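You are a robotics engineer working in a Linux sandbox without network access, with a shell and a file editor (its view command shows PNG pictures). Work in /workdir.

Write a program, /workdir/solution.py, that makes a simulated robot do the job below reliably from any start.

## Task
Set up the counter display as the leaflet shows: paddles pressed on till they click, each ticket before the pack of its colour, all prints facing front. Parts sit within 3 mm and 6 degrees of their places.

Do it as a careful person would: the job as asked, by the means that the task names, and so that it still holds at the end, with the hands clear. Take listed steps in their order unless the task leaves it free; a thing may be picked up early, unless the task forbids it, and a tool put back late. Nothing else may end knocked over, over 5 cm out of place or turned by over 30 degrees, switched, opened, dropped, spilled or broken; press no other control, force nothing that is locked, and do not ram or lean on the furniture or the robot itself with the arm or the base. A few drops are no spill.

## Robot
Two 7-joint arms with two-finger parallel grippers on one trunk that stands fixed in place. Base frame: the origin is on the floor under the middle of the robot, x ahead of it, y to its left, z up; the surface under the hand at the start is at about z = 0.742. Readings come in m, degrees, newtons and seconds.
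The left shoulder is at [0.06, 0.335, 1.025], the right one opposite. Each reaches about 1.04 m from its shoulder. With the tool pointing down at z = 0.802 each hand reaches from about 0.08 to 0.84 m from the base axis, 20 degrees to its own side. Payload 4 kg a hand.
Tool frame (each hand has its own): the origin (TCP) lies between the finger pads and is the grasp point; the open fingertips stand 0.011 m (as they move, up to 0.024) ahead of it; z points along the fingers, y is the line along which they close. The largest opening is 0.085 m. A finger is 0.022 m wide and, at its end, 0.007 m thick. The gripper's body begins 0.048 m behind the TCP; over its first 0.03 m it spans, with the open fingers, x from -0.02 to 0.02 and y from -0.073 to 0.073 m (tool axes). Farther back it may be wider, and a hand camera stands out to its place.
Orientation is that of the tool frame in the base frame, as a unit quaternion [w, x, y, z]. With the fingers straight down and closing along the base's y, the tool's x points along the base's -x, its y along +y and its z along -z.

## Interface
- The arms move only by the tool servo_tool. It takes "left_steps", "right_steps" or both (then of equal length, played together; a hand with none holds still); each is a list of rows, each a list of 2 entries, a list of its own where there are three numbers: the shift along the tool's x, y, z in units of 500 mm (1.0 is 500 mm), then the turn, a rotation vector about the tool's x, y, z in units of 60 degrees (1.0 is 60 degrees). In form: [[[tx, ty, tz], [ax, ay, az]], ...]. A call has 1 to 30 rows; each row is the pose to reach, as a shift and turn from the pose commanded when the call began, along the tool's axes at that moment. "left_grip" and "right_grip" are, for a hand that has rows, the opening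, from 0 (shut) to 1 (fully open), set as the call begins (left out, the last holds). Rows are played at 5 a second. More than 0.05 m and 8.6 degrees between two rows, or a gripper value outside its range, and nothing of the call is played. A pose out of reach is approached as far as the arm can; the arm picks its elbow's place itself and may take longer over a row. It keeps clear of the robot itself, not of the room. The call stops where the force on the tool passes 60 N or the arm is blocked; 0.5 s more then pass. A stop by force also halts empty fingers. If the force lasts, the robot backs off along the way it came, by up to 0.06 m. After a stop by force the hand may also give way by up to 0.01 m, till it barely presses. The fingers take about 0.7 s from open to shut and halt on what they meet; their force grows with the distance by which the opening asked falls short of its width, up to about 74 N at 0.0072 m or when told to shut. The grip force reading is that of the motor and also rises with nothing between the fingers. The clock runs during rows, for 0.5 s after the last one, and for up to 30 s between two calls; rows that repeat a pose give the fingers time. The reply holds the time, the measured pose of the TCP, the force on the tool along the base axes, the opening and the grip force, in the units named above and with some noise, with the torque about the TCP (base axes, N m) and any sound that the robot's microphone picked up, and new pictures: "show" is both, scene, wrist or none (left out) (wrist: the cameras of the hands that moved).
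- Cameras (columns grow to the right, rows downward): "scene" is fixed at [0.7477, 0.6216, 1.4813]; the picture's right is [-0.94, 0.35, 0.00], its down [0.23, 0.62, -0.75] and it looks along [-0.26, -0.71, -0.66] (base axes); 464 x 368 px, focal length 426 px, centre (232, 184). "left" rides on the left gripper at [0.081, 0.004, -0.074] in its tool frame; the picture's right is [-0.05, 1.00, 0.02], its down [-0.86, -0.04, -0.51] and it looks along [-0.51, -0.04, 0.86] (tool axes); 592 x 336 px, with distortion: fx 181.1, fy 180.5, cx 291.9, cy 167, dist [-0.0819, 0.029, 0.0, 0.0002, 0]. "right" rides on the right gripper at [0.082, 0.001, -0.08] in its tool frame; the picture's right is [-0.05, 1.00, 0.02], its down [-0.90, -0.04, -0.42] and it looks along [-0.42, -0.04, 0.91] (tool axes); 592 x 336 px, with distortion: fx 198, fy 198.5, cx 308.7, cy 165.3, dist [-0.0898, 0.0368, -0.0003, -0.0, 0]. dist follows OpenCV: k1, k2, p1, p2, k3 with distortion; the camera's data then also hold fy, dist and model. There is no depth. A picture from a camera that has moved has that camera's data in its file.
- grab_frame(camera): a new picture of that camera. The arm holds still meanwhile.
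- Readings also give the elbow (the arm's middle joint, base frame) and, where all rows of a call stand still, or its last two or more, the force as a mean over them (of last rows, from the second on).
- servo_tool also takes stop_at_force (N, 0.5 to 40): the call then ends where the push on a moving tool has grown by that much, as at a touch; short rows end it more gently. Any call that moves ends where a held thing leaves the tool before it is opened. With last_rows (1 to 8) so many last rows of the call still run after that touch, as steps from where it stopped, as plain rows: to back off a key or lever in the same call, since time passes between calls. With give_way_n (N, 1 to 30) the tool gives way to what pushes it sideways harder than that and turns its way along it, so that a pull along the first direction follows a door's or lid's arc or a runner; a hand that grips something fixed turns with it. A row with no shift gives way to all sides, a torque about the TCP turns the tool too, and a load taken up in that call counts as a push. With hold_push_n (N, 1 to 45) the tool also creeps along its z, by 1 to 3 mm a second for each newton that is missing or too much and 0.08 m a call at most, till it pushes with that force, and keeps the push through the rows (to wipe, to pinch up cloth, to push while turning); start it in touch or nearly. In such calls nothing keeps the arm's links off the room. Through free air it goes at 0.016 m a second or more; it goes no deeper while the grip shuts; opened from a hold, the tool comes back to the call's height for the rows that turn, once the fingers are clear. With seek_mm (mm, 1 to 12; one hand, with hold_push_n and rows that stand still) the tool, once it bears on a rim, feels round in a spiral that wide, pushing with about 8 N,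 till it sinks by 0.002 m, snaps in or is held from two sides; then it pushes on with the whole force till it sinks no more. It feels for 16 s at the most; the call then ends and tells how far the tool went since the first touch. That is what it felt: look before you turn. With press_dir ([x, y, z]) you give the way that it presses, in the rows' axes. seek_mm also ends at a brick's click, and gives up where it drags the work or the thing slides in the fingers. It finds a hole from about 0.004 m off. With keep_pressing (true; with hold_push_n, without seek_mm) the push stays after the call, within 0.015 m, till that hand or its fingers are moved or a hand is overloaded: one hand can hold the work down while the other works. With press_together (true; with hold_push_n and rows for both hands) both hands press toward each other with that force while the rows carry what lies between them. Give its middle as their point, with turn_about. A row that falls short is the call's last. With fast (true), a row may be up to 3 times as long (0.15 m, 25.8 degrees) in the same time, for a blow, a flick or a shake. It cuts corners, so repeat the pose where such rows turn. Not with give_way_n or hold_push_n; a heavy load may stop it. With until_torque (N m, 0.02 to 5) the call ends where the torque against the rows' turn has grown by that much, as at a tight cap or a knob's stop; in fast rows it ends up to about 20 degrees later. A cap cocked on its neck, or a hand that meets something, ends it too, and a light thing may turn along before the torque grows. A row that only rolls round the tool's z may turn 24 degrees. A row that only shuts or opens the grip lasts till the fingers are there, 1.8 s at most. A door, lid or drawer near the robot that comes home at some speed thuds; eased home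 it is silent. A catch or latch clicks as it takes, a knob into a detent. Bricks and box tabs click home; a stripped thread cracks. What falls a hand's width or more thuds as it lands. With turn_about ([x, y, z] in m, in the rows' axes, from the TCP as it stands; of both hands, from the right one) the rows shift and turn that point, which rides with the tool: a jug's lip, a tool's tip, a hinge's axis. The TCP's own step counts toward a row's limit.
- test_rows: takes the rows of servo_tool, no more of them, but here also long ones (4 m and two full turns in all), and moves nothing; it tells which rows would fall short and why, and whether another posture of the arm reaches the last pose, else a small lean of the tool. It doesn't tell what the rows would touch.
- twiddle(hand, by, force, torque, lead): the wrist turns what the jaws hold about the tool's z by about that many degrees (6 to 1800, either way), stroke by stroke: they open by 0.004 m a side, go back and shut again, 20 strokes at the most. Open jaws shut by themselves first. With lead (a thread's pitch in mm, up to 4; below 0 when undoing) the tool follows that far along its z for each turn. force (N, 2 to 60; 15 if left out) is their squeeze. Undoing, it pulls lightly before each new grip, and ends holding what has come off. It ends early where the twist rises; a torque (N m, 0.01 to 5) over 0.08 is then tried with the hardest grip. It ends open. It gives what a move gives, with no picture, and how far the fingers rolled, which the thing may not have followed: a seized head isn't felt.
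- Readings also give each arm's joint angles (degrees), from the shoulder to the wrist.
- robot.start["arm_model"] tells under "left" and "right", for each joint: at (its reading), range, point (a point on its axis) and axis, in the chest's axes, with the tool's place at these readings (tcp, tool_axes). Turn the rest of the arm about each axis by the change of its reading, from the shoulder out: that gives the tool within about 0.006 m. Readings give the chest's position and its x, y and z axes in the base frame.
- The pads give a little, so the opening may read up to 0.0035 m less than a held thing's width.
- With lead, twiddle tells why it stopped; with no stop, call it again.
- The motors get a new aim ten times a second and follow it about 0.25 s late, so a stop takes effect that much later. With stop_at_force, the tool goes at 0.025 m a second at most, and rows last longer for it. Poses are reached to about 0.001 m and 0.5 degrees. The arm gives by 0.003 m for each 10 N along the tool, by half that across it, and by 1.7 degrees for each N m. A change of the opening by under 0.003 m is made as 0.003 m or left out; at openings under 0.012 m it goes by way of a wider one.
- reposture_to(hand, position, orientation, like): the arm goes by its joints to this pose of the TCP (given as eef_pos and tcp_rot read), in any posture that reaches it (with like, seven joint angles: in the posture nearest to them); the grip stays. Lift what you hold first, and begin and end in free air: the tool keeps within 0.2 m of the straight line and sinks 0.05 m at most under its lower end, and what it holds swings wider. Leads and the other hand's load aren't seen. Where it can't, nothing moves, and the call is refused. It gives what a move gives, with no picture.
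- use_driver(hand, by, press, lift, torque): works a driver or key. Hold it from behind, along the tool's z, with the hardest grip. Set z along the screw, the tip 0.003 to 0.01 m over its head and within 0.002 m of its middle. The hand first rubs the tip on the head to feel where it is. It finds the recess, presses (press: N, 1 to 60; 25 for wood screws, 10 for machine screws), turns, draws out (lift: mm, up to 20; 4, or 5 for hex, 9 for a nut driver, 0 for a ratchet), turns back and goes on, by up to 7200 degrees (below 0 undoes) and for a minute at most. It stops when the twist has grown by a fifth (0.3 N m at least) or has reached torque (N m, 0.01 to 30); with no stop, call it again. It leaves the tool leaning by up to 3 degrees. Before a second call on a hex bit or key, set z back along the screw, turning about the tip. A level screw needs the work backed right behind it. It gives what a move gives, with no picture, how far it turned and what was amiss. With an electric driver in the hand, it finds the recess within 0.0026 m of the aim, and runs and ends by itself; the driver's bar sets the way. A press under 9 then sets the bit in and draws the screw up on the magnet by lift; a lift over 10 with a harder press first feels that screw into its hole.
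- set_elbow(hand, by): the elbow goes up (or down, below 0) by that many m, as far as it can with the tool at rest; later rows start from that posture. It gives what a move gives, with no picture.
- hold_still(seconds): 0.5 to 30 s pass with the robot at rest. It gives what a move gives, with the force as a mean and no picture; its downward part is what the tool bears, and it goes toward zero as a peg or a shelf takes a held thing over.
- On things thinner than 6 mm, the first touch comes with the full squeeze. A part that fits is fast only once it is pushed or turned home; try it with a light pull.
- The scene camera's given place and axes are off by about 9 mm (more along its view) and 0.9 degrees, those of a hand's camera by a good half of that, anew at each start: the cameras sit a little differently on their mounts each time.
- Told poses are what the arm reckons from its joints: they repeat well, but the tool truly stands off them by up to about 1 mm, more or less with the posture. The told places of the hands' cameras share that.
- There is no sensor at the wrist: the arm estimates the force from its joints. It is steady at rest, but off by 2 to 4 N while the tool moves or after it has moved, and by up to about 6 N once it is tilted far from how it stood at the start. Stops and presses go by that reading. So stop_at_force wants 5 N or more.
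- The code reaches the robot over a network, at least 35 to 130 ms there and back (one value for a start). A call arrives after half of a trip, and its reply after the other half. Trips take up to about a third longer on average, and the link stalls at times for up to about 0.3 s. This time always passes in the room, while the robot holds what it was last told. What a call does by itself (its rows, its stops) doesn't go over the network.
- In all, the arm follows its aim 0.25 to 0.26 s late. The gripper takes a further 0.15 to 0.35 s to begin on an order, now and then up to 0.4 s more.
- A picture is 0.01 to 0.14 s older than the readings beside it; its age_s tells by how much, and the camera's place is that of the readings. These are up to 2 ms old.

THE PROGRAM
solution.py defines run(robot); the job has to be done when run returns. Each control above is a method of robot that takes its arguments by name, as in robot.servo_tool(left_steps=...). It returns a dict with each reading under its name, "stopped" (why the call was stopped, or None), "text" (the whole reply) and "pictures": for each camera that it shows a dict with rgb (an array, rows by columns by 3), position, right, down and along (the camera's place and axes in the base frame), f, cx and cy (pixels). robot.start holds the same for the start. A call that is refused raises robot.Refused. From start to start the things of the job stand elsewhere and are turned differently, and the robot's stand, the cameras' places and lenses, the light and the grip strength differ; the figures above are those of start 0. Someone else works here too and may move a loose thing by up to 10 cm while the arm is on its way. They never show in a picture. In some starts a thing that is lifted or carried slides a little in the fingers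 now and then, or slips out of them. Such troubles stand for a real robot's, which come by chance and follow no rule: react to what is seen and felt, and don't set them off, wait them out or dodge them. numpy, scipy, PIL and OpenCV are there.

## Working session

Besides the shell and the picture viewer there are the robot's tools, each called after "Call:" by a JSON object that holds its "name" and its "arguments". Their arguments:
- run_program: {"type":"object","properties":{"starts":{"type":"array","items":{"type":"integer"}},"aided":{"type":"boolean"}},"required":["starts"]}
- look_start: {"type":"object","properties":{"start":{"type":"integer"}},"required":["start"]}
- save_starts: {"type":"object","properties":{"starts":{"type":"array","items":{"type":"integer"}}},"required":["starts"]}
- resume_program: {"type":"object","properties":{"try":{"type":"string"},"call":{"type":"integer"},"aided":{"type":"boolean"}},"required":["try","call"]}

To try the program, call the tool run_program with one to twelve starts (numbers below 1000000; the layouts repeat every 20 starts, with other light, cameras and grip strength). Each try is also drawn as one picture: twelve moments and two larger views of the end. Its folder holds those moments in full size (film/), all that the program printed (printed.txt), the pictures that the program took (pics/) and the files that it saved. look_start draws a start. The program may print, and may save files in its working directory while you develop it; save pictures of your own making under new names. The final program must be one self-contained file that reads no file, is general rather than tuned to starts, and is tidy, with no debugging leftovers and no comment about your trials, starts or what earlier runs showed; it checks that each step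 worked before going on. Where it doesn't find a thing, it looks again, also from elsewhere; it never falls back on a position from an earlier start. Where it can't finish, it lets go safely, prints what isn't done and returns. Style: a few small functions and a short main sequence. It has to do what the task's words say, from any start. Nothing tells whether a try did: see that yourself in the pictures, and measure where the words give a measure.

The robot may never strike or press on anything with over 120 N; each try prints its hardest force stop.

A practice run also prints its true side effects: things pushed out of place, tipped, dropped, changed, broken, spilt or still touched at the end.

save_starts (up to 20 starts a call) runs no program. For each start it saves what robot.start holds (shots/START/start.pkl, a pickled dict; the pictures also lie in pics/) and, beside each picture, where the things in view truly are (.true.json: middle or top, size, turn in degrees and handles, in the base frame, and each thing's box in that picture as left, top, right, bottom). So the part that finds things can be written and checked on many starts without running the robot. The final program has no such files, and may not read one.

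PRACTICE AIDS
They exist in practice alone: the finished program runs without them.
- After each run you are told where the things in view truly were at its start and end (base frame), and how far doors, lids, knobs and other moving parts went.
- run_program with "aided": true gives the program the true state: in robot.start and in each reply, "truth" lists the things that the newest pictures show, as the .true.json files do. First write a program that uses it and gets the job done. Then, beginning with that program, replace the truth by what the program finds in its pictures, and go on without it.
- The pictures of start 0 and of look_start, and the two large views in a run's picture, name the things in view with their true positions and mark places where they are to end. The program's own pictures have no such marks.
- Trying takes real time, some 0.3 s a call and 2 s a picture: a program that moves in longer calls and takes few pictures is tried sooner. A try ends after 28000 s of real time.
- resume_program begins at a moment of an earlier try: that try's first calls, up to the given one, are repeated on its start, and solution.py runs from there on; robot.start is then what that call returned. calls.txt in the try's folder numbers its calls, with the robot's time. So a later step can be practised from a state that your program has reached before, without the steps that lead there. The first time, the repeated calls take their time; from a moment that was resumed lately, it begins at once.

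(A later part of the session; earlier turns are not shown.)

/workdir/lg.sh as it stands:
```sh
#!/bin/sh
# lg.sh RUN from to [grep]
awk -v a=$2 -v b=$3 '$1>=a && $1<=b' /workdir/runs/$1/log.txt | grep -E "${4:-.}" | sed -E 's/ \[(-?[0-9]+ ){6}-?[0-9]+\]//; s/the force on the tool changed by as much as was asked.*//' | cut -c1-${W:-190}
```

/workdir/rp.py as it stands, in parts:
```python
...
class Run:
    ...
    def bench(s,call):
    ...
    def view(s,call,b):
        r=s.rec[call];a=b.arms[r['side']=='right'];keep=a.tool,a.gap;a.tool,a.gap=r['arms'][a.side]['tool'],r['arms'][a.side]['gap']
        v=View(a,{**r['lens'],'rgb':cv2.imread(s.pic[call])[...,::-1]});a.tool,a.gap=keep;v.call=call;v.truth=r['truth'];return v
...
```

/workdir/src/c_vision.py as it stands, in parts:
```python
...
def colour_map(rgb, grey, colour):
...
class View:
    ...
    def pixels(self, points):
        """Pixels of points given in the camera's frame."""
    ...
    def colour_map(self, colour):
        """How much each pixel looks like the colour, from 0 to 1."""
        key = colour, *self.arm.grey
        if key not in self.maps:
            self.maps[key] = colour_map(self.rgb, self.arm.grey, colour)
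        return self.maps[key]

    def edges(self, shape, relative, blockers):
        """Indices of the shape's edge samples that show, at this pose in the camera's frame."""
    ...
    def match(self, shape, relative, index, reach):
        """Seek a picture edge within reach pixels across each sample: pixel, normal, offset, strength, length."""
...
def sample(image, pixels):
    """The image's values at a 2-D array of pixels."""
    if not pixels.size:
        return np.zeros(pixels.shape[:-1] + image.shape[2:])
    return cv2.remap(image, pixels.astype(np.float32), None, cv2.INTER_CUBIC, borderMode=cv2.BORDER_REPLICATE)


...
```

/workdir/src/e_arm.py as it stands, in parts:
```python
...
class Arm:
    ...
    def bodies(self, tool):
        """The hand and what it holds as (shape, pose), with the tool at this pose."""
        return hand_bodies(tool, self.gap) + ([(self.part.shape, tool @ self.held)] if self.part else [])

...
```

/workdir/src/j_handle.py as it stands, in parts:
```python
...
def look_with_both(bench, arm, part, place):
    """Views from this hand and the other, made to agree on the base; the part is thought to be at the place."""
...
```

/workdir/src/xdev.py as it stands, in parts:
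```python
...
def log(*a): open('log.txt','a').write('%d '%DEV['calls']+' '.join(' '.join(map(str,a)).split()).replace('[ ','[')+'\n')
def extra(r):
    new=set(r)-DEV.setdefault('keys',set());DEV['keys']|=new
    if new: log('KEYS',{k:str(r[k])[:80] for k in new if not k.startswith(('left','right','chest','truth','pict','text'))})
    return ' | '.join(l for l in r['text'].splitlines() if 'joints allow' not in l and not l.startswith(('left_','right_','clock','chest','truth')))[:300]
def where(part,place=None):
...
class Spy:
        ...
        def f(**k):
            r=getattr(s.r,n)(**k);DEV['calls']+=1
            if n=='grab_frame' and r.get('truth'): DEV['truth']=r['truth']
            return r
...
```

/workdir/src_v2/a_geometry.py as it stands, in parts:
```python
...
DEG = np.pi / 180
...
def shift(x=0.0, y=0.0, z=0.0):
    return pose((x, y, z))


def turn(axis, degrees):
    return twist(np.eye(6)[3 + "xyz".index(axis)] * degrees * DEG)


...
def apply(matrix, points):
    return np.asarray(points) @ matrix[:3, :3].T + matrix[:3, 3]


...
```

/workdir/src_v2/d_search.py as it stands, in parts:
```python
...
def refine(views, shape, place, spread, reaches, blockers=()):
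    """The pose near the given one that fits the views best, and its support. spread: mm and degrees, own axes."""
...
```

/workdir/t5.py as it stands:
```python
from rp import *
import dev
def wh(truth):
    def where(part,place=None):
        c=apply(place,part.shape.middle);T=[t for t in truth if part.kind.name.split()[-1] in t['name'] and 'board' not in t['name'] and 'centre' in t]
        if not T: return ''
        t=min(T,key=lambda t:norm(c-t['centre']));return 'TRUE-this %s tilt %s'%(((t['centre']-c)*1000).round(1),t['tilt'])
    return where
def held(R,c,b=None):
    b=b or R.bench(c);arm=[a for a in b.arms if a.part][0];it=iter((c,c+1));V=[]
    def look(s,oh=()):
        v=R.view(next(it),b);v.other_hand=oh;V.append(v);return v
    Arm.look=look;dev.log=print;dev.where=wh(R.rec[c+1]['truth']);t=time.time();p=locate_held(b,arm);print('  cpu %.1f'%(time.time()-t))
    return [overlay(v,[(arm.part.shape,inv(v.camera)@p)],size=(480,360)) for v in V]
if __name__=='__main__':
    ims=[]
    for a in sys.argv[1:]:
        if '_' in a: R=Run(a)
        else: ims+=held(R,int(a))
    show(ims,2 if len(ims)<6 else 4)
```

```bash
cd /workdir && W=150 ./lg.sh 010_start0 94 400 'PLAN|DOWN|VERIFY|TROUBLE|REPOS|pregr|MOVED'; ./lg.sh 010_start0 165 190 | grep -v -E 'register|base'
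```

```text
108 DOWN [-0.5 0.4 10.7] [0.9 0.7 11.9]
118 DOWN [0.6 0.3 13.2] [1. 0.6 14. ]
128 DOWN [0.5 -0.6 12.7] [1. 0.7 14. ]
138 DOWN [-0.8 -0.2 2.6] [1. 0.3 2.9]
142 VERIFY 0.83 0.99 [-0.8 -0.4 1.5] [-0.1 1. 0.2] TRUE-this [1.1 -0.6 0.3] yaw -0 tilt 0
142 ==== PLAN divider left 0.4 [-0. 0. 55.5] [0. 0. -1.] open 24 goal [-45.7 4.5 0. ] 90.0
152 pregrasp 0.93 [0.1 0.1 0. ] [-0.3 0. -0.1] TRUE-this [0.8 0.7 -0.5] yaw -0 tilt 0
177 DOWN [-7.5 0.2 13. ] [8.6 0.4 14.8]
187 DOWN [4.4 -0.1 1. ] [4.5 0.2 1.1]
197 DOWN [9.7 -0.4 13. ] [10.1 0.6 14. ]
207 DOWN [-1. 0.4 1.9] [1.3 0.6 2.4]
211 VERIFY 0.95 0.95 [-0.7 0.2 1.7] [-0.3 0.1 -0.2] TRUE-this [-0.2 0.8 0.3] yaw -0 tilt 0
211 ==== PLAN divider left 2.2 [-4.8 0. 54.9] [0.3 0. -1. ] open 13 goal [45.7 4.5 0. ] 90.0
221 pregrasp 0.93 [0.1 0.4 0. ] [-0.1 -0. -0.1] TRUE-this [0.8 0.7 -0.6] yaw 0 tilt 0
240 DOWN [7.5 -0.1 2.4] [8.1 0.4 3.8]
256 DOWN [5.5 -0.4 13.2] [6.3 0.5 14.8]
266 DOWN [0. -0.2 2.4] [0.7 0.3 3.4]
276 DOWN [7.1 -0.1 3.1] [8.7 0.3 6.7]
292 DOWN [7.4 0.3 3.2] [8.5 0.5 6. ]
308 DOWN [0. -0.5 3.1] [0.4 0.5 4. ]
309 TROUBLE the divider does not go into its place
165 l 3 t 258.6 [579.8 -108.6 836.2] e [-0.7 0.2 0.1] 0.4 F [-0.7 -0.5 -0.1] gap 3.6 68.5
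165 off 16.9
167 held 0.58 0.83 like 0.97 slid [-1.7 -8.1] 3.4 free [-0.2 0.3 0.2] [-0.4 0.1 -0. ] TRUE-this [0.6 0.3 -0.1] yaw 0 tilt 3
168 l 2 t 260.4 [577.8 -108.4 827.5] e [-1.1 0. -0.6] 0.3 F [-0.7 -1. 0.3] gap 3.6 69.5
168 off 12.3
170 held 0.48 0.78 like 0.55 slid [-6. -0.2] 0.3 free [-0. 0.5 -0. ] [-0.3 -0. -0. ] TRUE-this [-5.4 1.6 -0.2] yaw -0 tilt 1
171 l 2 t 262.2 [573.3 -106.2 828.1] e [-0.1 0.2 -0.1] 0.3 F [-0.2 -1. 0.6] gap 3.6 68.8
171 off 5.0
173 held 0.61 0.76 like 0.51 slid [-0.9 -0.1] -1.4 free [-0.1 0.3 -0. ] [-0.3 0.1 0.1] TRUE-this [-6.7 2.2 -0.2] yaw -0 tilt 1
174 l 2 t 264.1 [571.8 -105.5 827.1] e [-0.7 0.5 -0.9] 0.3 F [0.2 0.1 0.1] gap 3.6 69.2
174 off 2.9
175 KEYS {'stopped in row 6 (left hand)': '
175 l 10 t 265.9 [572. -105.9 821.9] e [-0.5 0.1 14.2] 0.2 F [-0.3 -0.8 1.9] gap 3.6 68.9 stopped in row 6 (left hand): 
177 held 0.64 0.80 like 0.84 slid [6. 0.7] 1.9 free [-0.3 0.3 0.1] [-0.3 0.1 -0.1] TRUE-this [-0.1 0. 0.7] yaw 0 tilt 1
177 DOWN [-7.5 0.2 13. ] [8.6 0.4 14.8]
178 l 3 t 268.0 [572.1 -106.3 836.1] e [-0.4 -0.3 0.1] 0.3 F [0.2 -1.7 0.2] gap 3.6 68.6
180 held 0.60 0.85 like 1.00 slid [0.3 -1.1] -0.1 free [-0.1 0.2 0.3] [-0.5 -0.2 -0. ] TRUE-this [0. -0.5 -0.4] yaw -0 tilt 1
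181 l 3 t 270.1 [578.6 -108. 827.2] e [0.1 0.3 -0.5] 0.1 F [0.6 -1.1 0.6] gap 3.6 69.3
181 off 13.1
183 held 0.56 0.85 like 0.95 slid [0.2 0. ] 0.0 free [-0.1 0.3 0. ] [-0.4 0.1 -0. ] TRUE-this [0.8 -0.6 -0.5] yaw -0 tilt 1
184 l 2 t 272.0 [578.6 -108.2 827.4] e [0.2 0.1 -0.3] 0.4 F [0.6 -1.3 0.6] gap 3.6 69.5
184 off 0.8
185 l 10 t 274.6 [578.8 -108.3 810.2] e [0.4 -0. 2.8] 0.1 F [-0.1 -0.1 4.9] gap 3.6 69.2
187 held 0.65 0.79 like 0.66 slid [-4. 1.] -0.3 free [-0.1 0.3 0.2] [-0.2 0.2 -0. ] TRUE-this [-3.3 1.4 0.3] yaw -0 tilt 1
187 DOWN [4.4 -0.1 1. ] [4.5 0.2 1.1]
188 l 5 t 277.1 [578.6 -108.1 836. ] e [0.2 0.2 0.3] 0.3 F [0.3 0.1 -0.8] gap 3.6 69.0
190 held 0.56 0.86 like 0.93 slid [4.3 0.1] -0.4 free [-0.3 0.3 0.5] [-0.4 0.3 -0. ] TRUE-this [0.5 -0.4 0.3] yaw -0 tilt 1
```

```bash
cd /workdir && W=130 ./lg.sh 010_start5 90 700 'PLAN|DOWN|VERIFY|TROUBLE|REPOS|MOVED|KEYS' | sed 's/goal.*//'
```

```text
111 DOWN [-0.1 0.4 0.7] [0.2 0.6 0.8]
115 VERIFY 0.66 0.97 [0.4 0.3 0.3] [0.1 -0.7 -0.1] TRUE-this [0.8 0.5 0.6] yaw -0 tilt 0
115 ==== PLAN divider left 0.3 [-0. 0. 55.4] [0. 0. -1.] open 24 
148 DOWN [-0.1 0. 0.7] [0.4 0.2 1.6]
152 VERIFY 0.84 1.00 [0.3 0.4 0.6] [0. -0.6 0. ] TRUE-this [0.4 0.3 0.6] yaw -0 tilt 0
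152 ==== PLAN divider left 1.5 [0. -0. 55.4] [-0. 0. -1.] open 13 
183 DOWN [0.3 -0.2 1. ] [0.5 0.4 1.5]
187 VERIFY 0.90 1.00 [0.1 0. 0.7] [-0.1 0.4 -0.3] TRUE-this [0.7 -0.5 0.6] yaw -0 tilt 0
187 ==== PLAN divider left 0.3 [0. -0. 55.4] [-0. 0. -1.] open 24 
214 KEYS {'stopped in row 10 (left hand)': '
216 DOWN [0.4 -0.3 1.9] [0.5 0.4 2. ]
220 VERIFY 0.86 0.91 [-0.2 0.1 1.9] [0.2 0.3 -0. ] TRUE-this [0.3 0.3 0.6] yaw -0 tilt 0
220 ==== PLAN paddle left 0.0 [-0. 0. 52.6] [0. 0. -1.] open 24 
248 KEYS {'the left tool went since the first touch': '[-0.0001, -0.0002, 0.0]'}
250 DOWN [-0.2 0.4 1.3] [0.4 0.6 1.5]
256 REPOSTURE left [36.7 49.6 6.1 36.9 -4.4 93.6 -61.2] [35. 50.5 -0. 35.4 -0. 94.1 -63.3]
261 KEYS {'heard': 'snap'}
264 VERIFY 0.79 1.00 [-0.2 -0.1 0.2] [-0.2 0.1 -0.2] TRUE-this [0.1 -0.2 1.4] yaw -0 tilt 0
264 ==== PLAN paddle right 0.0 [-0. 0. 52.6] [0. 0. -1.] open 24 
288 KEYS {'the right tool went since the first touch': '[-0.0001, 0.0006, -0.0002]'}
290 DOWN [-0.8 -0.6 2.4] [1.1 1.3 2.8]
301 VERIFY 0.83 1.00 [-0.4 -0.2 1.3] [-0.4 -0.2 -0.3] TRUE-this [0.1 0.6 1.4] yaw -1 tilt 0
301 ==== PLAN paddle left 0.0 [-0. 0. 52.6] [0. 0. -1.] open 24 
311 TROUBLE the paddle is not where it was
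329 ==== PLAN paddle left 0.0 [-0. 0. 52.6] [0. 0. -1.] open 24 
349 KEYS {'stopped in row 7 (left hand)': '
352 DOWN [0.4 0.3 1.5] [0.4 0.3 1.6]
363 VERIFY 0.78 1.00 [0.1 -0.1 0.4] [0. -0. 0.3] TRUE-this [0.4 0.3 1.4] yaw 1 tilt 0
363 ==== PLAN fence left 1.3 [-0. 0. 48.1] [0. 0. -1.] open 24 
390 DOWN [0.3 0.5 0.5] [0.4 0.6 0.8]
394 VERIFY 0.80 1.00 [0.2 -0.5 0.3] [-1.6 0. -0. ] TRUE-this [0.3 -1.1 1.1] yaw -0 tilt 0
394 ==== PLAN orange pack right 0.3 [-0. 0. 83.] [0. 0. -1.] open 39 
419 DOWN [1. 0.1 0.1] [1.3 0.5 0.3]
423 VERIFY 0.82 1.00 [0.9 0. 0.4] [-0.1 -0.1 0.9] TRUE-this [0.4 0. 1.2] yaw 1 tilt 0
423 ==== PLAN green pack right 0.6 [-0. 0. 77.8] [0. 0. -1.] open 58 
433 KEYS {'stopped in row 2 (right hand)': 'the held thing left the tool; the commanded pose is now the measured one'}
440 TROUBLE the green pack is not in the hand
475 ==== PLAN green pack right 0.6 [-0. 0. 77.8] [0. 0. -1.] open 58 
491 TROUBLE the green pack is not in the hand
513 REPOSTURE right [-61.4 10.2 -60.7 113.2 11.4 47.1 175.5] [-74.4 29.1 -95.9 114.2 40. 59.4 143.3]
529 ==== PLAN green pack right 0.6 [-0. 0. 77.8] [0. 0. -1.] open 58 
545 TROUBLE the green pack is not in the hand
580 ==== PLAN green pack right 0.6 [-0. 0. 77.8] [0. 0. -1.] open 58 
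596 TROUBLE the green pack is not in the hand
```

```bash
cd /workdir && W=250 ./lg.sh 010_start5 245 262 | grep -v -E 'register|base'; W=250 ./lg.sh 010_start5 400 408;  W=250 ./lg.sh 010_start5 428 440 | grep -v -E 'register|base'; grep -h 'gap [1-7]' runs/010_start2/log.txt | awk '{for(i=1;i<NF;i++) if($i=="gap" && $(i+2)>5 && $(i+1)>10 && $(i+1)!=p) {print $1,$2,$(i+1),$(i+2); p=$(i+1)}}' | tr '\n' ';'; OMP_NUM_THREADS=1 python t5.py 010_start0 169 >/dev/null
```

```text
245 held 0.66 0.73 like 1.00 slid [-0.6 0.6] 0.8 free [0.1 0.2 -0. ] [-0.1 -0.1 0.3] TRUE-this [-0.5 0.7 0.6] yaw -1 tilt 1
246 l 2 t 397.6 [572.9 -14.7 807.9] e [-0.1 0.2 -0.3] 0.3 F [-0.6 -0.1 -0.4] gap 3.6 66.6
246 off 1.2
247 l 8 t 399.7 [573.4 -15.2 796.3] e [0.4 -0.3 2.6] 0.2 F [-2.5 0.7 5.1] gap 3.6 66.0
248 KEYS {'the left tool went since the first touch': '[-0.0001, -0.0002, 0.0]'}
248 l 3 t 416.5 [573.3 -15.4 796.3] e [0.3 -0.5 2.6] 0.5 F [0.5 3.2 4.1] gap 3.6 66.1 the left tool went since the first touch: [-0.0001, -0.0002, 0.0]
250 held 0.70 0.70 like 1.00 slid [-0.2 0.1] 0.1 free [0.1 0.2 -0.1] [0.3 0. 0.1] TRUE-this [-0.2 0.1 1.1] yaw 0 tilt 0
250 DOWN [-0.2 0.4 1.3] [0.4 0.6 1.5]
251 l 1 t 419.2 [573.1 -15.4 796.4] e [0.1 -0.5 2.7] 0.5 F [-0.1 0. -1.7] gap 12.9 0.1
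252 l 5 t 420.8 [571.4 -17.8 836.8] e [-1.6 -3. -1.9] 0.4 F [-1.3 0. -0.8] gap 12.9 0.1
253 l 1 t 421.9 [571.4 -17.7 836.8] e [-1.6 -2.9 -1.9] 0.4 F [-1.2 0.1 -0.5] gap 0.0 56.6
254 l 3 t 423.1 [571.7 -17.8 869.1] e [-1.3 -3. -1.9] 0.4 F [-1. -0.8 -1.7] gap 0.0 56.9
255 l 1 t 424.0 [580.3 -34. 868.7] e [-1.9 -3. -2.3] 0.3 F [-0.7 -0.2 0.6] gap 0.0 57.0
256 l 6 t 425.7 [580.6 -33.3 1006.9] e [0.3 0.7 0.8] 0.2 F [0.5 0.2 -1. ] gap 0.0 56.9
256 REPOSTURE left [36.7 49.6 6.1 36.9 -4.4 93.6 -61.2] [35. 50.5 -0. 35.4 -0. 94.1 -63.3]
258 l 6 t 428.5 [581.8 -31. 870.5] e [-0.4 0. -0.5] 0.3 F [-0.5 0.3 0.1] gap 0.0 56.9
259 l 6 t 430.3 [581.4 -31. 789. ] e [-0.8 0. -0.4] 0.3 F [0.1 0.3 -1.6] gap 0.0 56.8
260 l 7 t 432.2 [582.6 -31.7 779.7] e [0.4 -0.7 2.3] 0.3 F [0. -0.1 3. ] gap 0.0 60.8
261 KEYS {'heard': 'snap'}
261 l 15 t 435.8 [582.7 -31.2 778.5] e [0.5 -0.2 1.1] 0.3 F [-13.7 10.5 43.5] gap 0.0 60.7 heard: snap
262 l 7 t 437.7 [581.6 -30.8 808.9] e [-0.6 0.2 -28.5] 0.3 F [-0.7 -0.3 -1.2] gap 0.0 56.5
400 r 2 t 667.6 [435.4 -402.8 866.1] e [0.3 -1.1 -0.4] 0.3 F [-0.5 -0.8 0.2] gap 38.9 0.1
401 pregrasp 0.93 [0.1 -0. -0.1] [0.1 -0.1 -0.2] TRUE-this [0.7 -0.2 0.6] yaw -0 tilt 0
402 r 2 t 668.6 [435.7 -402.8 850.7] e [0.5 -0.9 -0.7] 0.4 F [0.8 -0.4 0. ] gap 38.9 0.0
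403 r 7 t 670.6 [435.7 -403. 821. ] e [0.4 -1.1 -0.4] 0.4 F [0.3 -1.3 0.7] gap 38.9 0.0
404 r 1 t 671.9 [435.7 -403. 821. ] e [0.4 -1.1 -0.4] 0.3 F [0.1 -0.8 0.4] gap 19.1 19.5
405 r 5 t 673.5 [435.6 -402.8 851.1] e [0.3 -0.9 -0.3] 0.3 F [0.2 -0.4 -2.3] gap 19.1 19.6
406 r 5 t 675.1 [436.6 -403.1 929.7] e [1.3 -1.2 -0.2] 0.3 F [-1.2 -1.3 -1.2] gap 19.1 19.9
407 r 18 t 679.2 [567.9 -4.6 929.1] e [0.3 -0.6 -0.7] 0.2 F [-0.9 -2.7 -1.2] gap 18.8 19.8
408 r 3 t 680.4 [567.9 -5.3 899.3] e [0.3 -1.3 -0.9] 0.3 F [-0.9 -0.7 0.2] gap 18.8 20.1
408 watch 3.30 [-59.2 -221.5 92.6]
428 r 2 t 708.2 [463.3 -317.2 860.9] e [0.4 -0.7 -0.3] 0.2 F [0. -0.6 -1.1] gap 58.4 0.1
429 pregrasp 0.95 [0.1 0.3 -0.2] [-0.1 -0. 0.2] TRUE-this [-0.4 0.6 0.7] yaw 0 tilt 0
430 r 2 t 709.2 [463.5 -317.5 845.2] e [0.2 -1. -0.8] 0.4 F [-0.8 -0.8 -1.5] gap 58.4 0.1
431 r 7 t 711.2 [463.5 -317.3 815.5] e [0.2 -0.7 -0.5] 0.3 F [0.1 -1.9 -0.8] gap 58.4 0.0
432 r 1 t 712.7 [463.6 -317.3 816.5] e [0.3 -0.7 0.5] 0.4 F [0. -2.3 2.3] gap 29.7 22.4 heard: crack
433 KEYS {'stopped in row 2 (right hand)': 'the held thing left the tool; the commanded pose is now the measured one'}
433 r 5 t 713.4 [463.2 -317.1 827.3] e [-0.1 -0.5 -18.7] 0.3 F [0. -0.7 -0.3] gap 36.3 0.0 stopped in row 2 (right hand): the held thing left the tool; the commanded pose is now the measured one stopped in row 2 (right hand): the held thing left the 
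434 r 6 t 715.2 [463. -317.3 925.1] e [-0.2 -0.2 0.4] 0.2 F [-0.1 -0.1 -0.1] gap 36.3 0.0
435 r 10 t 717.7 [504.9 -48.5 924.8] e [-0.3 -0.1 0.2] 0.4 F [0.7 -2.1 -0.7] gap 36.3 0.0
436 r 3 t 718.9 [504.7 -47.9 894.7] e [-0.5 0.5 -0.3] 0.4 F [-1.8 -1.2 -0.1] gap 36.3 0.0
436 watch 3.55 [-58.3 -221.1 90.3]
437 l 12 t 722.6 [482.8 66.9 876.8] e [0.2 -1.1 1.8] 0.2 F [-3.1 -1.5 -1. ] gap 12.9 0.0
438 l 2 t 723.5 [482.7 67.1 876.6] e [0.1 -0.9 1.6] 0.3 F [-3.1 -1.5 -0.8] gap 12.9 0.0
440 held 0.35 0.34 like 0.00 slid [2.6 -2.2] 5.8 free [0. 0. 0.] [-0.1 -0. 0.2] TRUE-this [58.1 40.2 -74.5] yaw 0 tilt 0
440 TROUBLE the green pack is not in the hand
500 r 19.2 16.1;530 r 38.4 13.6;564 r 44.4 45.4;566 r 45.6 5.2;
```

View /workdir/pics/m.png

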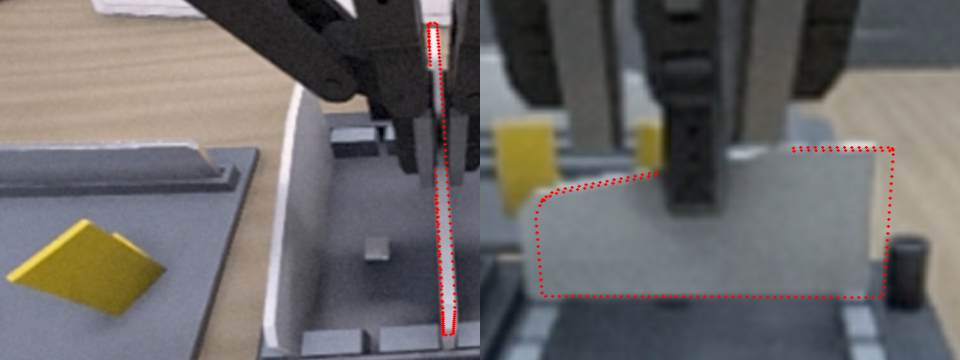

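```bash
cd /workdir
W=150 ./lg.sh 010_start2 561 585 | grep -v -E 'register|base|off'; grep -n -i 'grip' runs/010_start5/calls.txt | sed -n '/^43[0-9]/p' | cut -c1-250; W=150 ./lg.sh 010_start2 600 625 'PLAN|held|DOWN|stopped|pregr';  W=150 ./lg.sh 010_start9 470 525 'PLAN|held|DOWN|stopped|pregr'; python rp.py 0.8 2 010_start5 429 480-482
```

```text
561 pregrasp 0.94 [-0.5 -0.5 -0.4] [-0. 0. 0.5] TRUE-this [-1.4 -0.9 0.5] yaw -0 tilt 0
562 r 2 t 934.6 [517.1 -453. 856. ] e [1.1 -0. 0.2] 0.3 F [1.8 -3.4 0.9] gap 66.8 0.2
563 r 8 t 936.8 [517.7 -452.9 825.8] e [1.5 0.1 -0. ] 0.4 F [0.8 -2.3 2.2] gap 66.8 0.0
564 r 1 t 938.8 [517.7 -452.8 826.6] e [1.5 0.2 0.8] 0.4 F [1.4 -2.3 1.1] gap 44.4 45.4
565 KEYS {'stopped in row 2 (right hand)': 'the held thing left the tool; the commanded pose is now the measured one'}
565 r 5 t 939.5 [517.1 -453.3 837.3] e [0.9 -0.3 -18.5] 0.3 F [-0.4 -2.2 -2. ] gap 53.6 0.9 stopped in row 2 (right hand): the held thing left the too
566 r 6 t 941.3 [517.4 -453.3 935.5] e [0.3 0. 0.3] 0.2 F [0. -2.4 0.3] gap 45.6 5.2
567 r 8 t 944.3 [575.3 -127.7 935.4] e [0.2 -1.2 0.3] 0.2 F [0.3 -3.3 0. ] gap 45.6 5.9
568 r 3 t 946.2 [575.6 -126. 906.3] e [0.5 0.5 0.2] 0.2 F [1.5 -2.2 -0.7] gap 45.6 5.6
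568 watch 3.28 [20.2 -222.7 106.6]
569 l 20 t 952.0 [392.2 167. 953.9] e [-0.2 0.7 1. ] 0.2 F [-1. -3.9 -1. ] gap 12.8 0.0
570 l 16 t 956.0 [464.6 -100.4 900.2] e [-1.7 0.2 1. ] 0.4 F [-0.9 -3.3 -0.7] gap 12.8 0.1
571 l 2 t 957.7 [464.6 -100.1 900.3] e [-1.7 0.5 1.1] 0.3 F [-1. -3.3 -0.8] gap 12.8 0.0
573 held 0.58 0.60 like 1.00 slid [0.6 11.8] -0.4 free [-0.1 -0.1 -0.1] [-0.1 -0. 0.3] TRUE-this [0.7 -1.2 -0.3] yaw -0 tilt 0
574 r 3 t 959.7 [576.8 -125. 896. ] e [0.3 0.3 0.1] 0.3 F [0.7 -2.8 1. ] gap 45.6 5.6
576 held 0.64 0.67 like 1.00 slid [0.1 0. ] 0.1 free [-0. 0.2 -0. ] [0.1 -0. 0.2] TRUE-this [0.7 -0.6 -0. ] yaw -0 tilt 0
577 r 2 t 961.5 [576.9 -125. 896.2] e [0.4 0.2 0.4] 0.2 F [0.7 -2.8 1.2] gap 45.6 5.3
578 r 24 t 966.9 [576.9 -124.9 841.2] e [0.4 0.3 0.5] 0.2 F [-0.6 -4.4 1.3] gap 45.6 5.9
580 held 0.71 0.69 like 1.00 slid [0.3 -0.9] 0.0 free [0. 0. 0.] [0. -0. 0.1] TRUE-this [0.5 0. -0.3] yaw 0 tilt 0
580 DOWN [0.4 0.4 0.5] [0.6 0.7 0.7]
581 r 1 t 968.7 [576.7 -125. 840.3] e [0.2 0.2 -0.4] 0.2 F [0.7 -3. 1.5] gap 55.2 0.1
582 r 5 t 970.3 [577.1 -125.3 886.5] e [0.6 -0.3 0.8] 0.2 F [1.4 -2.6 0.6] gap 55.2 0.0
584 prints 0.51 -0.48
584 VERIFY 0.71 1.00 [0.6 -1.2 0.3] [-0.8 -0.3 0.2] TRUE-this [0.8 -0.5 -0.8] yaw -0 tilt 0
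584 ==== PLAN orange ticket right 2.0 [-0. 0. 57.1] [0. 0. -1.] open 23 goal [-77.1 -88.5 0. ] 0.0
585 l 20 t 975.5 [373.8 233. 967.9] e [-0.1 -0.1 1.6] 0.5 F [0. -3.6 -2.1] gap 12.8 0.1
604 held 0.58 0.67 like 1.00 slid [-1.4 12.8] 0.6 free [-0.1 0.4 0. ] [0. 0. -0.2] TRUE-this [0.6 0.6 11.7] yaw 0 tilt 0
607 held 0.73 0.71 like 1.00 slid [-0. 0.1] -0.0 free [-0. 0.1 -0. ] [-0. -0.1 -0.2] TRUE-this [0.4 0. 10.8] yaw -0 tilt 0
611 held 0.73 0.79 like 1.00 slid [-0.3 -11.2] 0.2 free [-0.1 0.2 0.1] [-0.2 0. 0.1] TRUE-this [0.1 1. 0.7] yaw -0 tilt 0
611 DOWN [-0.1 -0.3 10.3] [0.2 0.6 10.5]
614 held 0.70 0.68 like 1.00 slid [-0.1 11.4] 0.3 free [-0. -0. -0.] [-0.1 -0. -0.3] TRUE-this [-0.3 0.7 12.2] yaw -0 tilt 0
617 held 0.75 0.76 like 1.00 slid [0.4 -6.5] -0.4 free [0. -0.1 0.1] [-0.4 -0.1 0.1] TRUE-this [-0.3 0.8 5.3] yaw -0 tilt 1
620 held 0.74 0.71 like 1.00 slid [0.2 0.6] -0.2 free [-0. -0.1 0. ] [-0.3 -0. 0.1] TRUE-this [-0.5 0.5 5.2] yaw -0 tilt 1
624 held 0.72 0.74 like 1.00 slid [-2.3 3.5] 3.3 free [-0.1 0.3 0. ] [0.3 0.1 -0.2] TRUE-this [0.3 -0.2 10.2] yaw -0 tilt 1
624 DOWN [-0.2 -0.6 -5.2] [1.4 0.8 6.5]
477 pregrasp 0.82 [0.1 0.4 0. ] [0. -0. 0.] TRUE-this [-0.1 0.1 -0.6] yaw -0 tilt 0
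492 held 0.82 0.88 like 0.93 slid [0.7 -1.9] 0.1 free [0. 0.2 0.2] [0.1 0.1 -0.1] TRUE-this [0.3 -0.1 -1.8] yaw 0 tilt 0
495 held 0.92 0.89 like 0.88 slid [0.3 1.5] -0.6 free [-0.1 0.3 0.4] [0.3 -0. 0. ] TRUE-this [0.3 0.2 0.4] yaw 0 tilt 1
498 held 0.82 0.85 like 0.74 slid [0.4 1.1] -1.0 free [-0.1 0.4 0.6] [0.2 0.3 0. ] TRUE-this [0.2 -0.4 1.1] yaw 0 tilt 1
502 held 0.87 0.88 like 0.76 slid [7.6 0.5] 0.0 free [-0. 0.1 0.4] [0.1 0.2 -0. ] TRUE-this [-0.2 -7.9 1.2] yaw 0 tilt 1
502 DOWN [-7.8 0. -0.7] [7.8 0.2 1.1]
505 held 0.81 0.88 like 1.00 slid [-7.5 -2.1] 0.2 free [0. 0.4 0.3] [0.4 0. 0. ] TRUE-this [0.7 -0.4 -0.9] yaw 0 tilt 1
508 held 0.87 0.87 like 0.82 slid [-0.6 -0.7] 0.6 free [-0. 0.2 0.2] [0.2 0. 0. ] TRUE-this [0.8 -0. -0.8] yaw 0 tilt 1
512 held 0.88 0.89 like 0.77 slid [7.3 2.5] -0.5 free [0.1 0.2 0.2] [0.1 0. 0. ] TRUE-this [0.1 -7.8 1.6] yaw 0 tilt 1
512 DOWN [-7.6 -0.2 -1.2] [7.7 0.6 1.8]
515 held 0.87 0.91 like 1.00 slid [-6.9 -2. ] -0.1 free [-0. 0.4 0.3] [0.4 0.1 0. ] TRUE-this [0.6 -0.4 -1.1] yaw 0 tilt 1
518 held 0.84 0.87 like 0.83 slid [-0.2 -0.3] 0.6 free [-0. 0.3 0.2] [0.2 0.1 0. ] TRUE-this [0.1 -0.1 -1.3] yaw 0 tilt 1
520 l 10 t 796.5 [430. -58.6 808.3] e [0.7 1.4 7.1] 0.5 F [0.2 3.9 0.7] gap 3.6 17.2 stopped in row 8 (left hand): 
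522 held 0.84 0.87 like 0.66 slid [0.8 2. ] -3.0 free [-0.1 0.2 0.3] [0.1 0.2 0. ] TRUE-this [1. -0.1 1.4] yaw 0 tilt 3
522 DOWN [-0.1 -0.1 4.1] [1.2 0.5 9.9]
525 held 0.80 0.89 like 0.89 slid [0.1 -1.8] -0.1 free [-0.1 0.5 0.4] [0.5 0.1 0.1] TRUE-this [0.1 0.1 -1. ] yaw 0 tilt 3
```

View /workdir/pics/m.png

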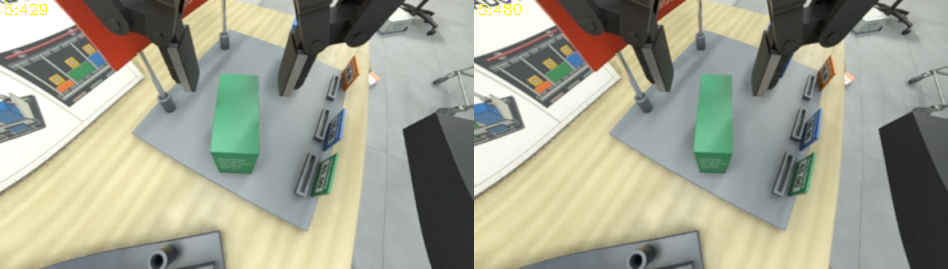

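```bash
cd /workdir && grep -h 'left the tool' runs/010*/log.txt | grep -v KEYS | cut -c1-120; W=140 ./lg.sh 010_start9 90 470 'TROUBLE|left the tool|PLAN paddle'; OMP_NUM_THREADS=1 python t5.py 010_start2 603 610 010_start9 494 501 >/dev/null; python -c "
import cv2;i=cv2.imread('pics/m.png');cv2.imwrite('pics/m.png',cv2.resize(i,None,fx=.8,fy=.8,interpolation=cv2.INTER_AREA))"
```

```text
565 r 5 t 939.5 [517.1 -453.3 837.3] e [0.9 -0.3 -18.5] 0.3 F [-0.4 -2.2 -2. ] gap 53.6 0.9 [-3 37 19 99 -16 47 -61] sto
433 r 5 t 713.4 [463.2 -317.1 827.3] e [-0.1 -0.5 -18.7] 0.3 F [0. -0.7 -0.3] gap 36.3 0.0 [-27 38 -42 111 36 44 70] sto
349 r 5 t 505.9 [450.3 212.5 910.4] e [1. 0.2 -2.1] 0.3 F [1.5 0.5 -1.6] gap 0.0 16.4 [-119 -60 -149 37 -26 88 3] stoppe
294 ==== PLAN paddle left 0.0 [-0. 0. 51.6] [0. 0. -1.] open 24 goal [-73.8 -21.9 0. ] 0.0
334 ==== PLAN paddle right 0.0 [-0. 0. 51.6] [0. 0. -1.] open 24 goal [0. -3.5 0. ] 0.0
349 KEYS {'stopped in row 5 (right hand)': 'the held thing left the tool; the commanded pose is now the measured one'}
349 r 5 t 505.9 [450.3 212.5 910.4] e [1. 0.2 -2.1] 0.3 F [1.5 0.5 -1.6] gap 0.0 16.4 stopped in row 5 (right hand): the held thing left the
351 TROUBLE the paddle is not in the hand
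351 ==== PLAN paddle right 0.0 [-0. 0. 51.6] [0. 0. -1.] open 24 goal [0. -3.5 0. ] 0.0
429 ==== PLAN paddle right 0.0 [-0. 0. 51.6] [0. 0. -1.] open 24 goal [73.8 3.9 0. ] 0.0
```

View /workdir/pics/m.png

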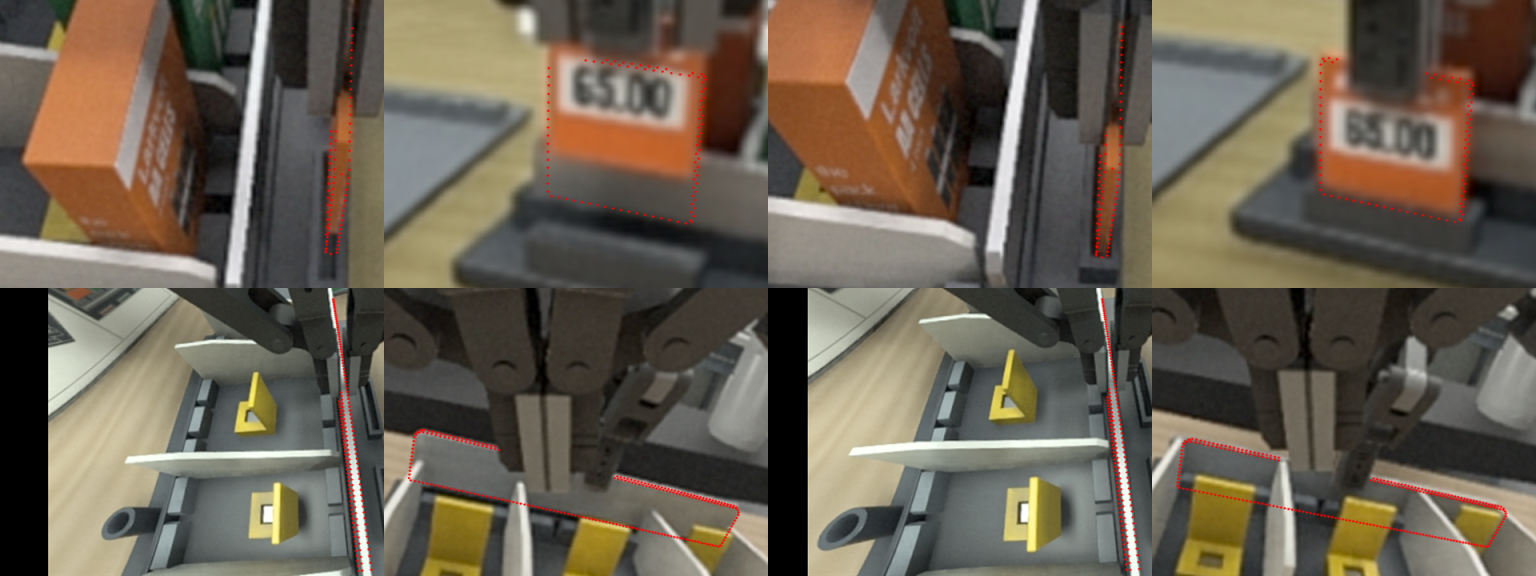

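```bash
cd /workdir && cat > t7.py <<'E'
from t5 import *
import re
def feats(views,part,place,blockers):
    out=[];sh=part.shape
    for k,v in enumerate(views):
        rel=inv(v.camera)@place;i=v.edges(sh,rel,blockers);px,n,o,st,ln=v.match(sh,rel,i,1.5)
        inner=sh.points[i]+np.clip(sh.middle-sh.points[i],-.002,.002)
        col=sample(v.colour_map(part.kind.colour),v.pixels(apply(rel,inner))[None])[0]
        out.append(np.c_[np.full(len(i),k),abs(sh.tangents[i]).argmax(1),o,st,ln,col])
    return np.vstack(out)
D=[]
for name in sys.argv[2:]:
    R=Run(name);calls=[int(l.split()[0])-1 for l in open(R.dir+'/log.txt') if l.split()[1]=='held']
    for c in calls:
        b=R.bench(c);arm=[a for a in b.arms if a.part][0];it=iter((c,c+1));part=arm.part
        def look(s,oh=()):
            v=R.view(next(it),b);v.other_hand=oh;return v
        Arm.look=look;T=[t for t in R.rec[c+1]['truth'] if part.kind.name.split()[-1] in t['name'] and 'board' not in t['name']]
        p0=arm.tool@arm.held;mid=apply(p0,part.shape.middle);t=min(T,key=lambda t:norm(mid-t['centre']))
        if norm(mid-t['centre'])>.03: continue
        V=look_with_both(b,arm,part,p0);bl=b.bodies();across=abs(arm.held[1,:3])>.7;sl=np.r_[np.where(across,.01,4),np.where(across,6,.01)];F=[]
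        for x,z,a in np.vstack([np.zeros(3)]+[np.diag((.005,.005,7))*s for s in(-1,1,-2,2)]):
            p,s1=refine(V,part.shape,V[0].tool@shift(x,0,z)@turn('y',a)@arm.held,sl,(5,4,3,2),bl);p,s2=refine(V,part.shape,p,[.6]*6,(3,2,1.5),bl)
            F.append((norm(apply(p,part.shape.middle)-t['centre'])*1000,abs(np.arccos(min(1,p[2,2]))/DEG-t['tilt']),s1,s2,feats(V,part,p,bl)))
        D.append((name,c,part.kind.name,F))
pickle.dump(D,open(sys.argv[1],'wb'))
E
(OMP_NUM_THREADS=1 python t7.py /tmp/a.pkl 010_start0 010_start5 & OMP_NUM_THREADS=1 python t7.py /tmp/b.pkl 010_start2 010_start9; wait)
cat > t8.py <<'E'
import pickle,numpy as np,collections
D=pickle.load(open('/tmp/a.pkl','rb'))+pickle.load(open('/tmp/b.pkl','rb'))
def sc(f,kind,pw,S,cw,tol):
    g=(f[:,0]*3+f[:,1]).astype(int);L=np.bincount(g,f[:,4],6);w=f[:,4]/(L[g]+15)**pw
    good=(abs(f[:,2])<tol)*np.minimum(f[:,3]/S,1)
    if kind not in('divider','fence'): good=good*(1-cw+cw*np.clip(f[:,5]*2,0,1))
    return w@good/(w.sum()+1e-9)
print(len(D),'no good fit:',[(n[4:],c,k) for n,c,k,F in D if min(f[0] for f in F)>2.5])
for pw,S,cw,tol in [(0,1,0,.7),(.5,1,.6,.7),(1,1,.6,.7),(.5,12,.6,.7),(1,12,.6,.7),(1,25,.6,.7),(.5,25,.6,.7),(1,12,.6,1),(1,25,.6,1),(1,25,1,1),(.75,40,.8,1)]:
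    M=collections.defaultdict(list)
    for n,c,k,F in D:
        s=np.array([sc(f[4],k,pw,S,cw,tol) for f in F]);ok=np.array([f[0]<2.5 and f[1]<2 for f in F]);bad=np.array([f[0]>3.2 or f[1]>3.5 for f in F])
        if ok.any() and bad.any(): M[k.split()[-1]].append(s[ok].max()-s[bad].max())
    print(pw,S,cw,tol,' | '.join('%s %d/%d min %.2f med %.2f'%(k,(np.array(m)<0).sum(),len(m),min(m),np.median(m)) for k,m in M.items()))
E
python t8.py
```

```text
217 no good fit: [('start0', 281, 'divider'), ('start2', 633, 'orange ticket'), ('start2', 663, 'orange ticket'), ('start9', 253, 'divider')]
0 1 0 0.7 divider 0/118 min 0.02 med 0.10 | paddle 1/38 min -0.01 med 0.18 | fence 3/28 min -0.04 med 0.02 | pack 0/12 min 0.12 med 0.23 | ticket 2/17 min -0.03 med 0.06
0.5 1 0.6 0.7 divider 0/118 min 0.03 med 0.15 | paddle 2/38 min -0.01 med 0.18 | fence 4/28 min -0.06 med 0.05 | pack 0/12 min 0.13 med 0.25 | ticket 0/17 min 0.01 med 0.13
1 1 0.6 0.7 divider 0/118 min 0.01 med 0.19 | paddle 1/38 min -0.02 med 0.19 | fence 3/28 min -0.07 med 0.10 | pack 0/12 min 0.11 med 0.25 | ticket 1/17 min -0.01 med 0.16
0.5 12 0.6 0.7 divider 0/118 min 0.03 med 0.16 | paddle 0/38 min 0.01 med 0.20 | fence 3/28 min -0.06 med 0.05 | pack 0/12 min 0.13 med 0.26 | ticket 0/17 min 0.02 med 0.14
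1 12 0.6 0.7 divider 0/118 min 0.01 med 0.20 | paddle 0/38 min 0.01 med 0.22 | fence 3/28 min -0.08 med 0.13 | pack 0/12 min 0.11 med 0.26 | ticket 1/17 min -0.00 med 0.19
1 25 0.6 0.7 divider 0/118 min 0.02 med 0.22 | paddle 0/38 min 0.03 med 0.22 | fence 2/28 min -0.09 med 0.15 | pack 0/12 min 0.08 med 0.25 | ticket 0/17 min 0.01 med 0.20
0.5 25 0.6 0.7 divider 0/118 min 0.02 med 0.17 | paddle 0/38 min 0.03 med 0.21 | fence 3/28 min -0.06 med 0.07 | pack 0/12 min 0.09 med 0.26 | ticket 0/17 min 0.04 med 0.17
1 12 0.6 1 divider 0/118 min 0.02 med 0.20 | paddle 0/38 min 0.07 med 0.23 | fence 3/28 min -0.07 med 0.14 | pack 0/12 min 0.08 med 0.30 | ticket 1/17 min -0.02 med 0.20
1 25 0.6 1 divider 0/118 min 0.04 med 0.21 | paddle 0/38 min 0.08 med 0.22 | fence 2/28 min -0.08 med 0.16 | pack 0/12 min 0.05 med 0.30 | ticket 0/17 min 0.01 med 0.22
1 25 1 1 divider 0/118 min 0.04 med 0.21 | paddle 0/38 min 0.06 med 0.20 | fence 2/28 min -0.08 med 0.16 | pack 0/12 min 0.07 med 0.31 | ticket 0/17 min 0.02 med 0.26
0.75 40 0.8 1 divider 0/118 min 0.04 med 0.18 | paddle 0/38 min 0.04 med 0.19 | fence 2/28 min -0.06 med 0.12 | pack 0/12 min 0.04 med 0.23 | ticket 0/17 min 0.02 med 0.19
```

```bash
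cd /workdir && grep -h heard runs/010*/log.txt | grep -v KEYS | awk '{print $1,$3,$NF}' | tr '\n' ';'; echo; W=170 ./lg.sh 010_start0 102 138 | grep -v -E 'register|base|off|KEYS'; for s in 2 9; do grep DOWN runs/010_start$s/log.txt | awk '{print $1,$3,$4,$5}' | tr '\n' ';'; echo; done; OMP_NUM_THREADS=1 python t5.py 010_start0 117 >/dev/null
```

```text
283 15 snap;358 15 snap;449 15 snap;261 15 snap;298 15 snap;360 15 snap;432 1 crack;331 15 snap;386 15 snap;463 15 snap;
102 r 3 t 192.2 [598.7 -49.1 834.9] e [0. 0.5 0.5] 0.3 F [2.9 1.2 1.9] gap 3.6 69.3
104 held 0.66 0.83 like 0.86 slid [-0. 0.6] -0.6 free [0.1 0. 0. ] [0.4 0.1 -0.1] TRUE-this [1.3 0.6 0.2] yaw 1 tilt 1
105 r 2 t 194.0 [598.7 -49.2 835.1] e [0.2 0.7 0.1] 0.4 F [3.2 0.9 0.8] gap 3.6 69.4
106 r 10 t 195.9 [598.1 -49.4 827.4] e [-0.4 0.5 12.7] 0.4 F [1.3 1.7 0.6] gap 3.6 69.3 stopped in row 6 (right hand): 
108 held 0.74 0.84 like 0.72 slid [-0.1 0.9] 0.5 free [0.1 0.1 0.1] [0.3 -0.1 -0.2] TRUE-this [1.3 -0.1 0.4] yaw -0 tilt 1
108 DOWN [-0.5 0.4 10.7] [0.9 0.7 11.9]
109 r 3 t 197.8 [599.1 -50.2 843.5] e [0.6 -0.3 0.5] 0.3 F [2.5 1.3 0. ] gap 3.6 69.5
111 held 0.58 0.86 like 0.82 slid [1.2 -0.9] -1.2 free [0. -0.2 -0. ] [0.3 0. -0.2] TRUE-this [0.3 -0.1 -0.3] yaw 0 tilt 1
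112 r 2 t 199.7 [598.4 -49.8 835.2] e [0.6 -0.2 0.1] 0.5 F [2.1 -0.4 -1.8] gap 3.6 69.2
114 held 0.59 0.84 like 0.91 slid [-1.2 -0. ] 0.5 free [0.1 -0.2 0. ] [0.3 -0. -0.1] TRUE-this [1.3 0.4 -0.2] yaw 0 tilt 1
115 r 2 t 201.6 [599.2 -50.1 835. ] e [0.5 -0.1 0. ] 0.4 F [1.9 -0.1 -1.7] gap 3.6 69.3
116 r 10 t 203.3 [599.5 -49.7 829.6] e [0.8 0.3 14.9] 0.5 F [0.8 0.3 0.7] gap 3.6 69.4 stopped in row 6 (right hand): 
118 held 0.55 0.85 like 0.75 slid [-0.2 0.8] 0.9 free [0. -0.5 0. ] [0.2 -0. -0.1] TRUE-this [0.4 0.5 0. ] yaw 0 tilt 1
118 DOWN [0.6 0.3 13.2] [1. 0.6 14. ]
119 r 3 t 205.3 [598.6 -50.6 843.3] e [-0.1 -0.6 0.3] 0.5 F [1.6 -0.4 -1.8] gap 3.6 69.3
121 held 0.65 0.87 like 0.83 slid [1.1 -0.9] -1.4 free [-0. -0. -0.] [0.4 0. -0.2] TRUE-this [0.5 -0. -0.3] yaw -0 tilt 1
122 r 2 t 207.1 [598.6 -51.4 835.1] e [-0.3 -1.3 0.2] 0.6 F [2.2 0.5 -1.4] gap 3.6 69.1
124 held 0.80 0.80 like 0.86 slid [-0.8 0.1] 0.8 free [-0. 0.2 -0. ] [0.3 0.1 -0. ] TRUE-this [0.6 0.6 -0.1] yaw -0 tilt 2
125 r 2 t 209.0 [599.3 -51. 835.1] e [-0.5 -0.5 0.2] 0.6 F [1.7 0.3 0.1] gap 3.6 69.6
126 r 10 t 210.8 [598.9 -50.9 829.4] e [-0.9 -0.4 14.7] 0.5 F [1.3 0.5 1.1] gap 3.6 69.2 stopped in row 6 (right hand): 
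128 held 0.62 0.84 like 0.73 slid [-0.5 1. ] 0.6 free [0.1 -0.3 -0. ] [0.1 -0. -0. ] TRUE-this [0.8 0.2 0.4] yaw -0 tilt 1
128 DOWN [0.5 -0.6 12.7] [1. 0.7 14. ]
129 r 3 t 212.8 [600.2 -50.4 842.7] e [0.4 0.1 -0.2] 0.3 F [0.5 -0.2 -1.9] gap 3.6 69.4
131 held 0.70 0.85 like 0.85 slid [1.1 -0.7] -1.0 free [0. -0.1 -0. ] [0.2 0.1 -0.2] TRUE-this [0.5 0. -0.6] yaw -0 tilt 1
132 r 2 t 214.6 [598.2 -49.6 834.9] e [0.9 -0.1 -0.1] 0.3 F [0.2 0.5 -2.8] gap 3.6 69.3
134 held 0.55 0.83 like 0.90 slid [-0.2 -0.1] 0.0 free [0.1 -0.3 -0. ] [0.3 -0. -0.2] TRUE-this [0.5 0.3 -0.8] yaw -0 tilt 1
135 r 2 t 216.4 [598.1 -49.5 834.7] e [0.5 -0. -0.3] 0.2 F [0.2 0.6 -2.7] gap 3.6 69.4
136 r 10 t 219.0 [598.4 -49.8 817.7] e [0.8 -0.3 2.9] 0.1 F [-0.1 -0.9 0.6] gap 3.6 69.4 stopped in row 10 (right hand): 
138 held 0.65 0.84 like 0.73 slid [-0.3 -0.5] -0.5 free [0.1 -0.2 0. ] [0.2 -0.1 -0.1] TRUE-this [0.9 0.3 -1.2] yaw -0 tilt 1
138 DOWN [-0.8 -0.2 2.6] [1. 0.3 2.9]
110 [-0.6 0.3 1.5];144 [0.3 -0. 1.5];177 [-0.2 -0.2 12.6];187 [-0.1 -0.1 13.2];197 [1.1 -0.4 15.8];207 [-0.8 0.5 1.5];240 [-0.4 0.1 1.1];275 [0.3 0.3 1.4];316 [0.1 0.4 0.7];350 [0.3 0.4 1.9];390 [0.3 -0. 0.5];424 [-0.2 -0. -9.4];441 [-1.1 -0.3 3.7];482 [-0.1 -0.1 0.6];516 [-0.5 0.8 0.3];546 [-1.4 -0.2 1.2];580 [0.4 0.4 0.5];611 [-0.1 -0.3 10.3];624 [-0.2 -0.6 -5.2];634 [1.1 -0.5 -5.7];644 [-1.1 0.1 12.7];654 [-0.5 1.9 14.;664 [-0.1 -0.9 -4.;
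114 [0.1 0.1 1.4];146 [0.6 -0. 0.8];186 [3.1 0.7 15.9];202 [-0.2 -0.1 3.2];215 [0.7 -0.3 2.4];248 [-1.1 0.1 6.9];264 [5.6 0.1 6.8];277 [0.3 -0.7 12.5];290 [-0.1 0.3 -1.;323 [0.1 0.3 1.4];378 [0.1 0.2 1.7];455 [-0.1 -0.1 2.1];502 [-7.8 0. -0.7];512 [-7.6 -0.2 -1.2];522 [-0.1 -0.1 4.1];532 [-3.5 -0.6 1.3];548 [-0.1 0.7 3.2];561 [0.1 -0.5 4.9];
```

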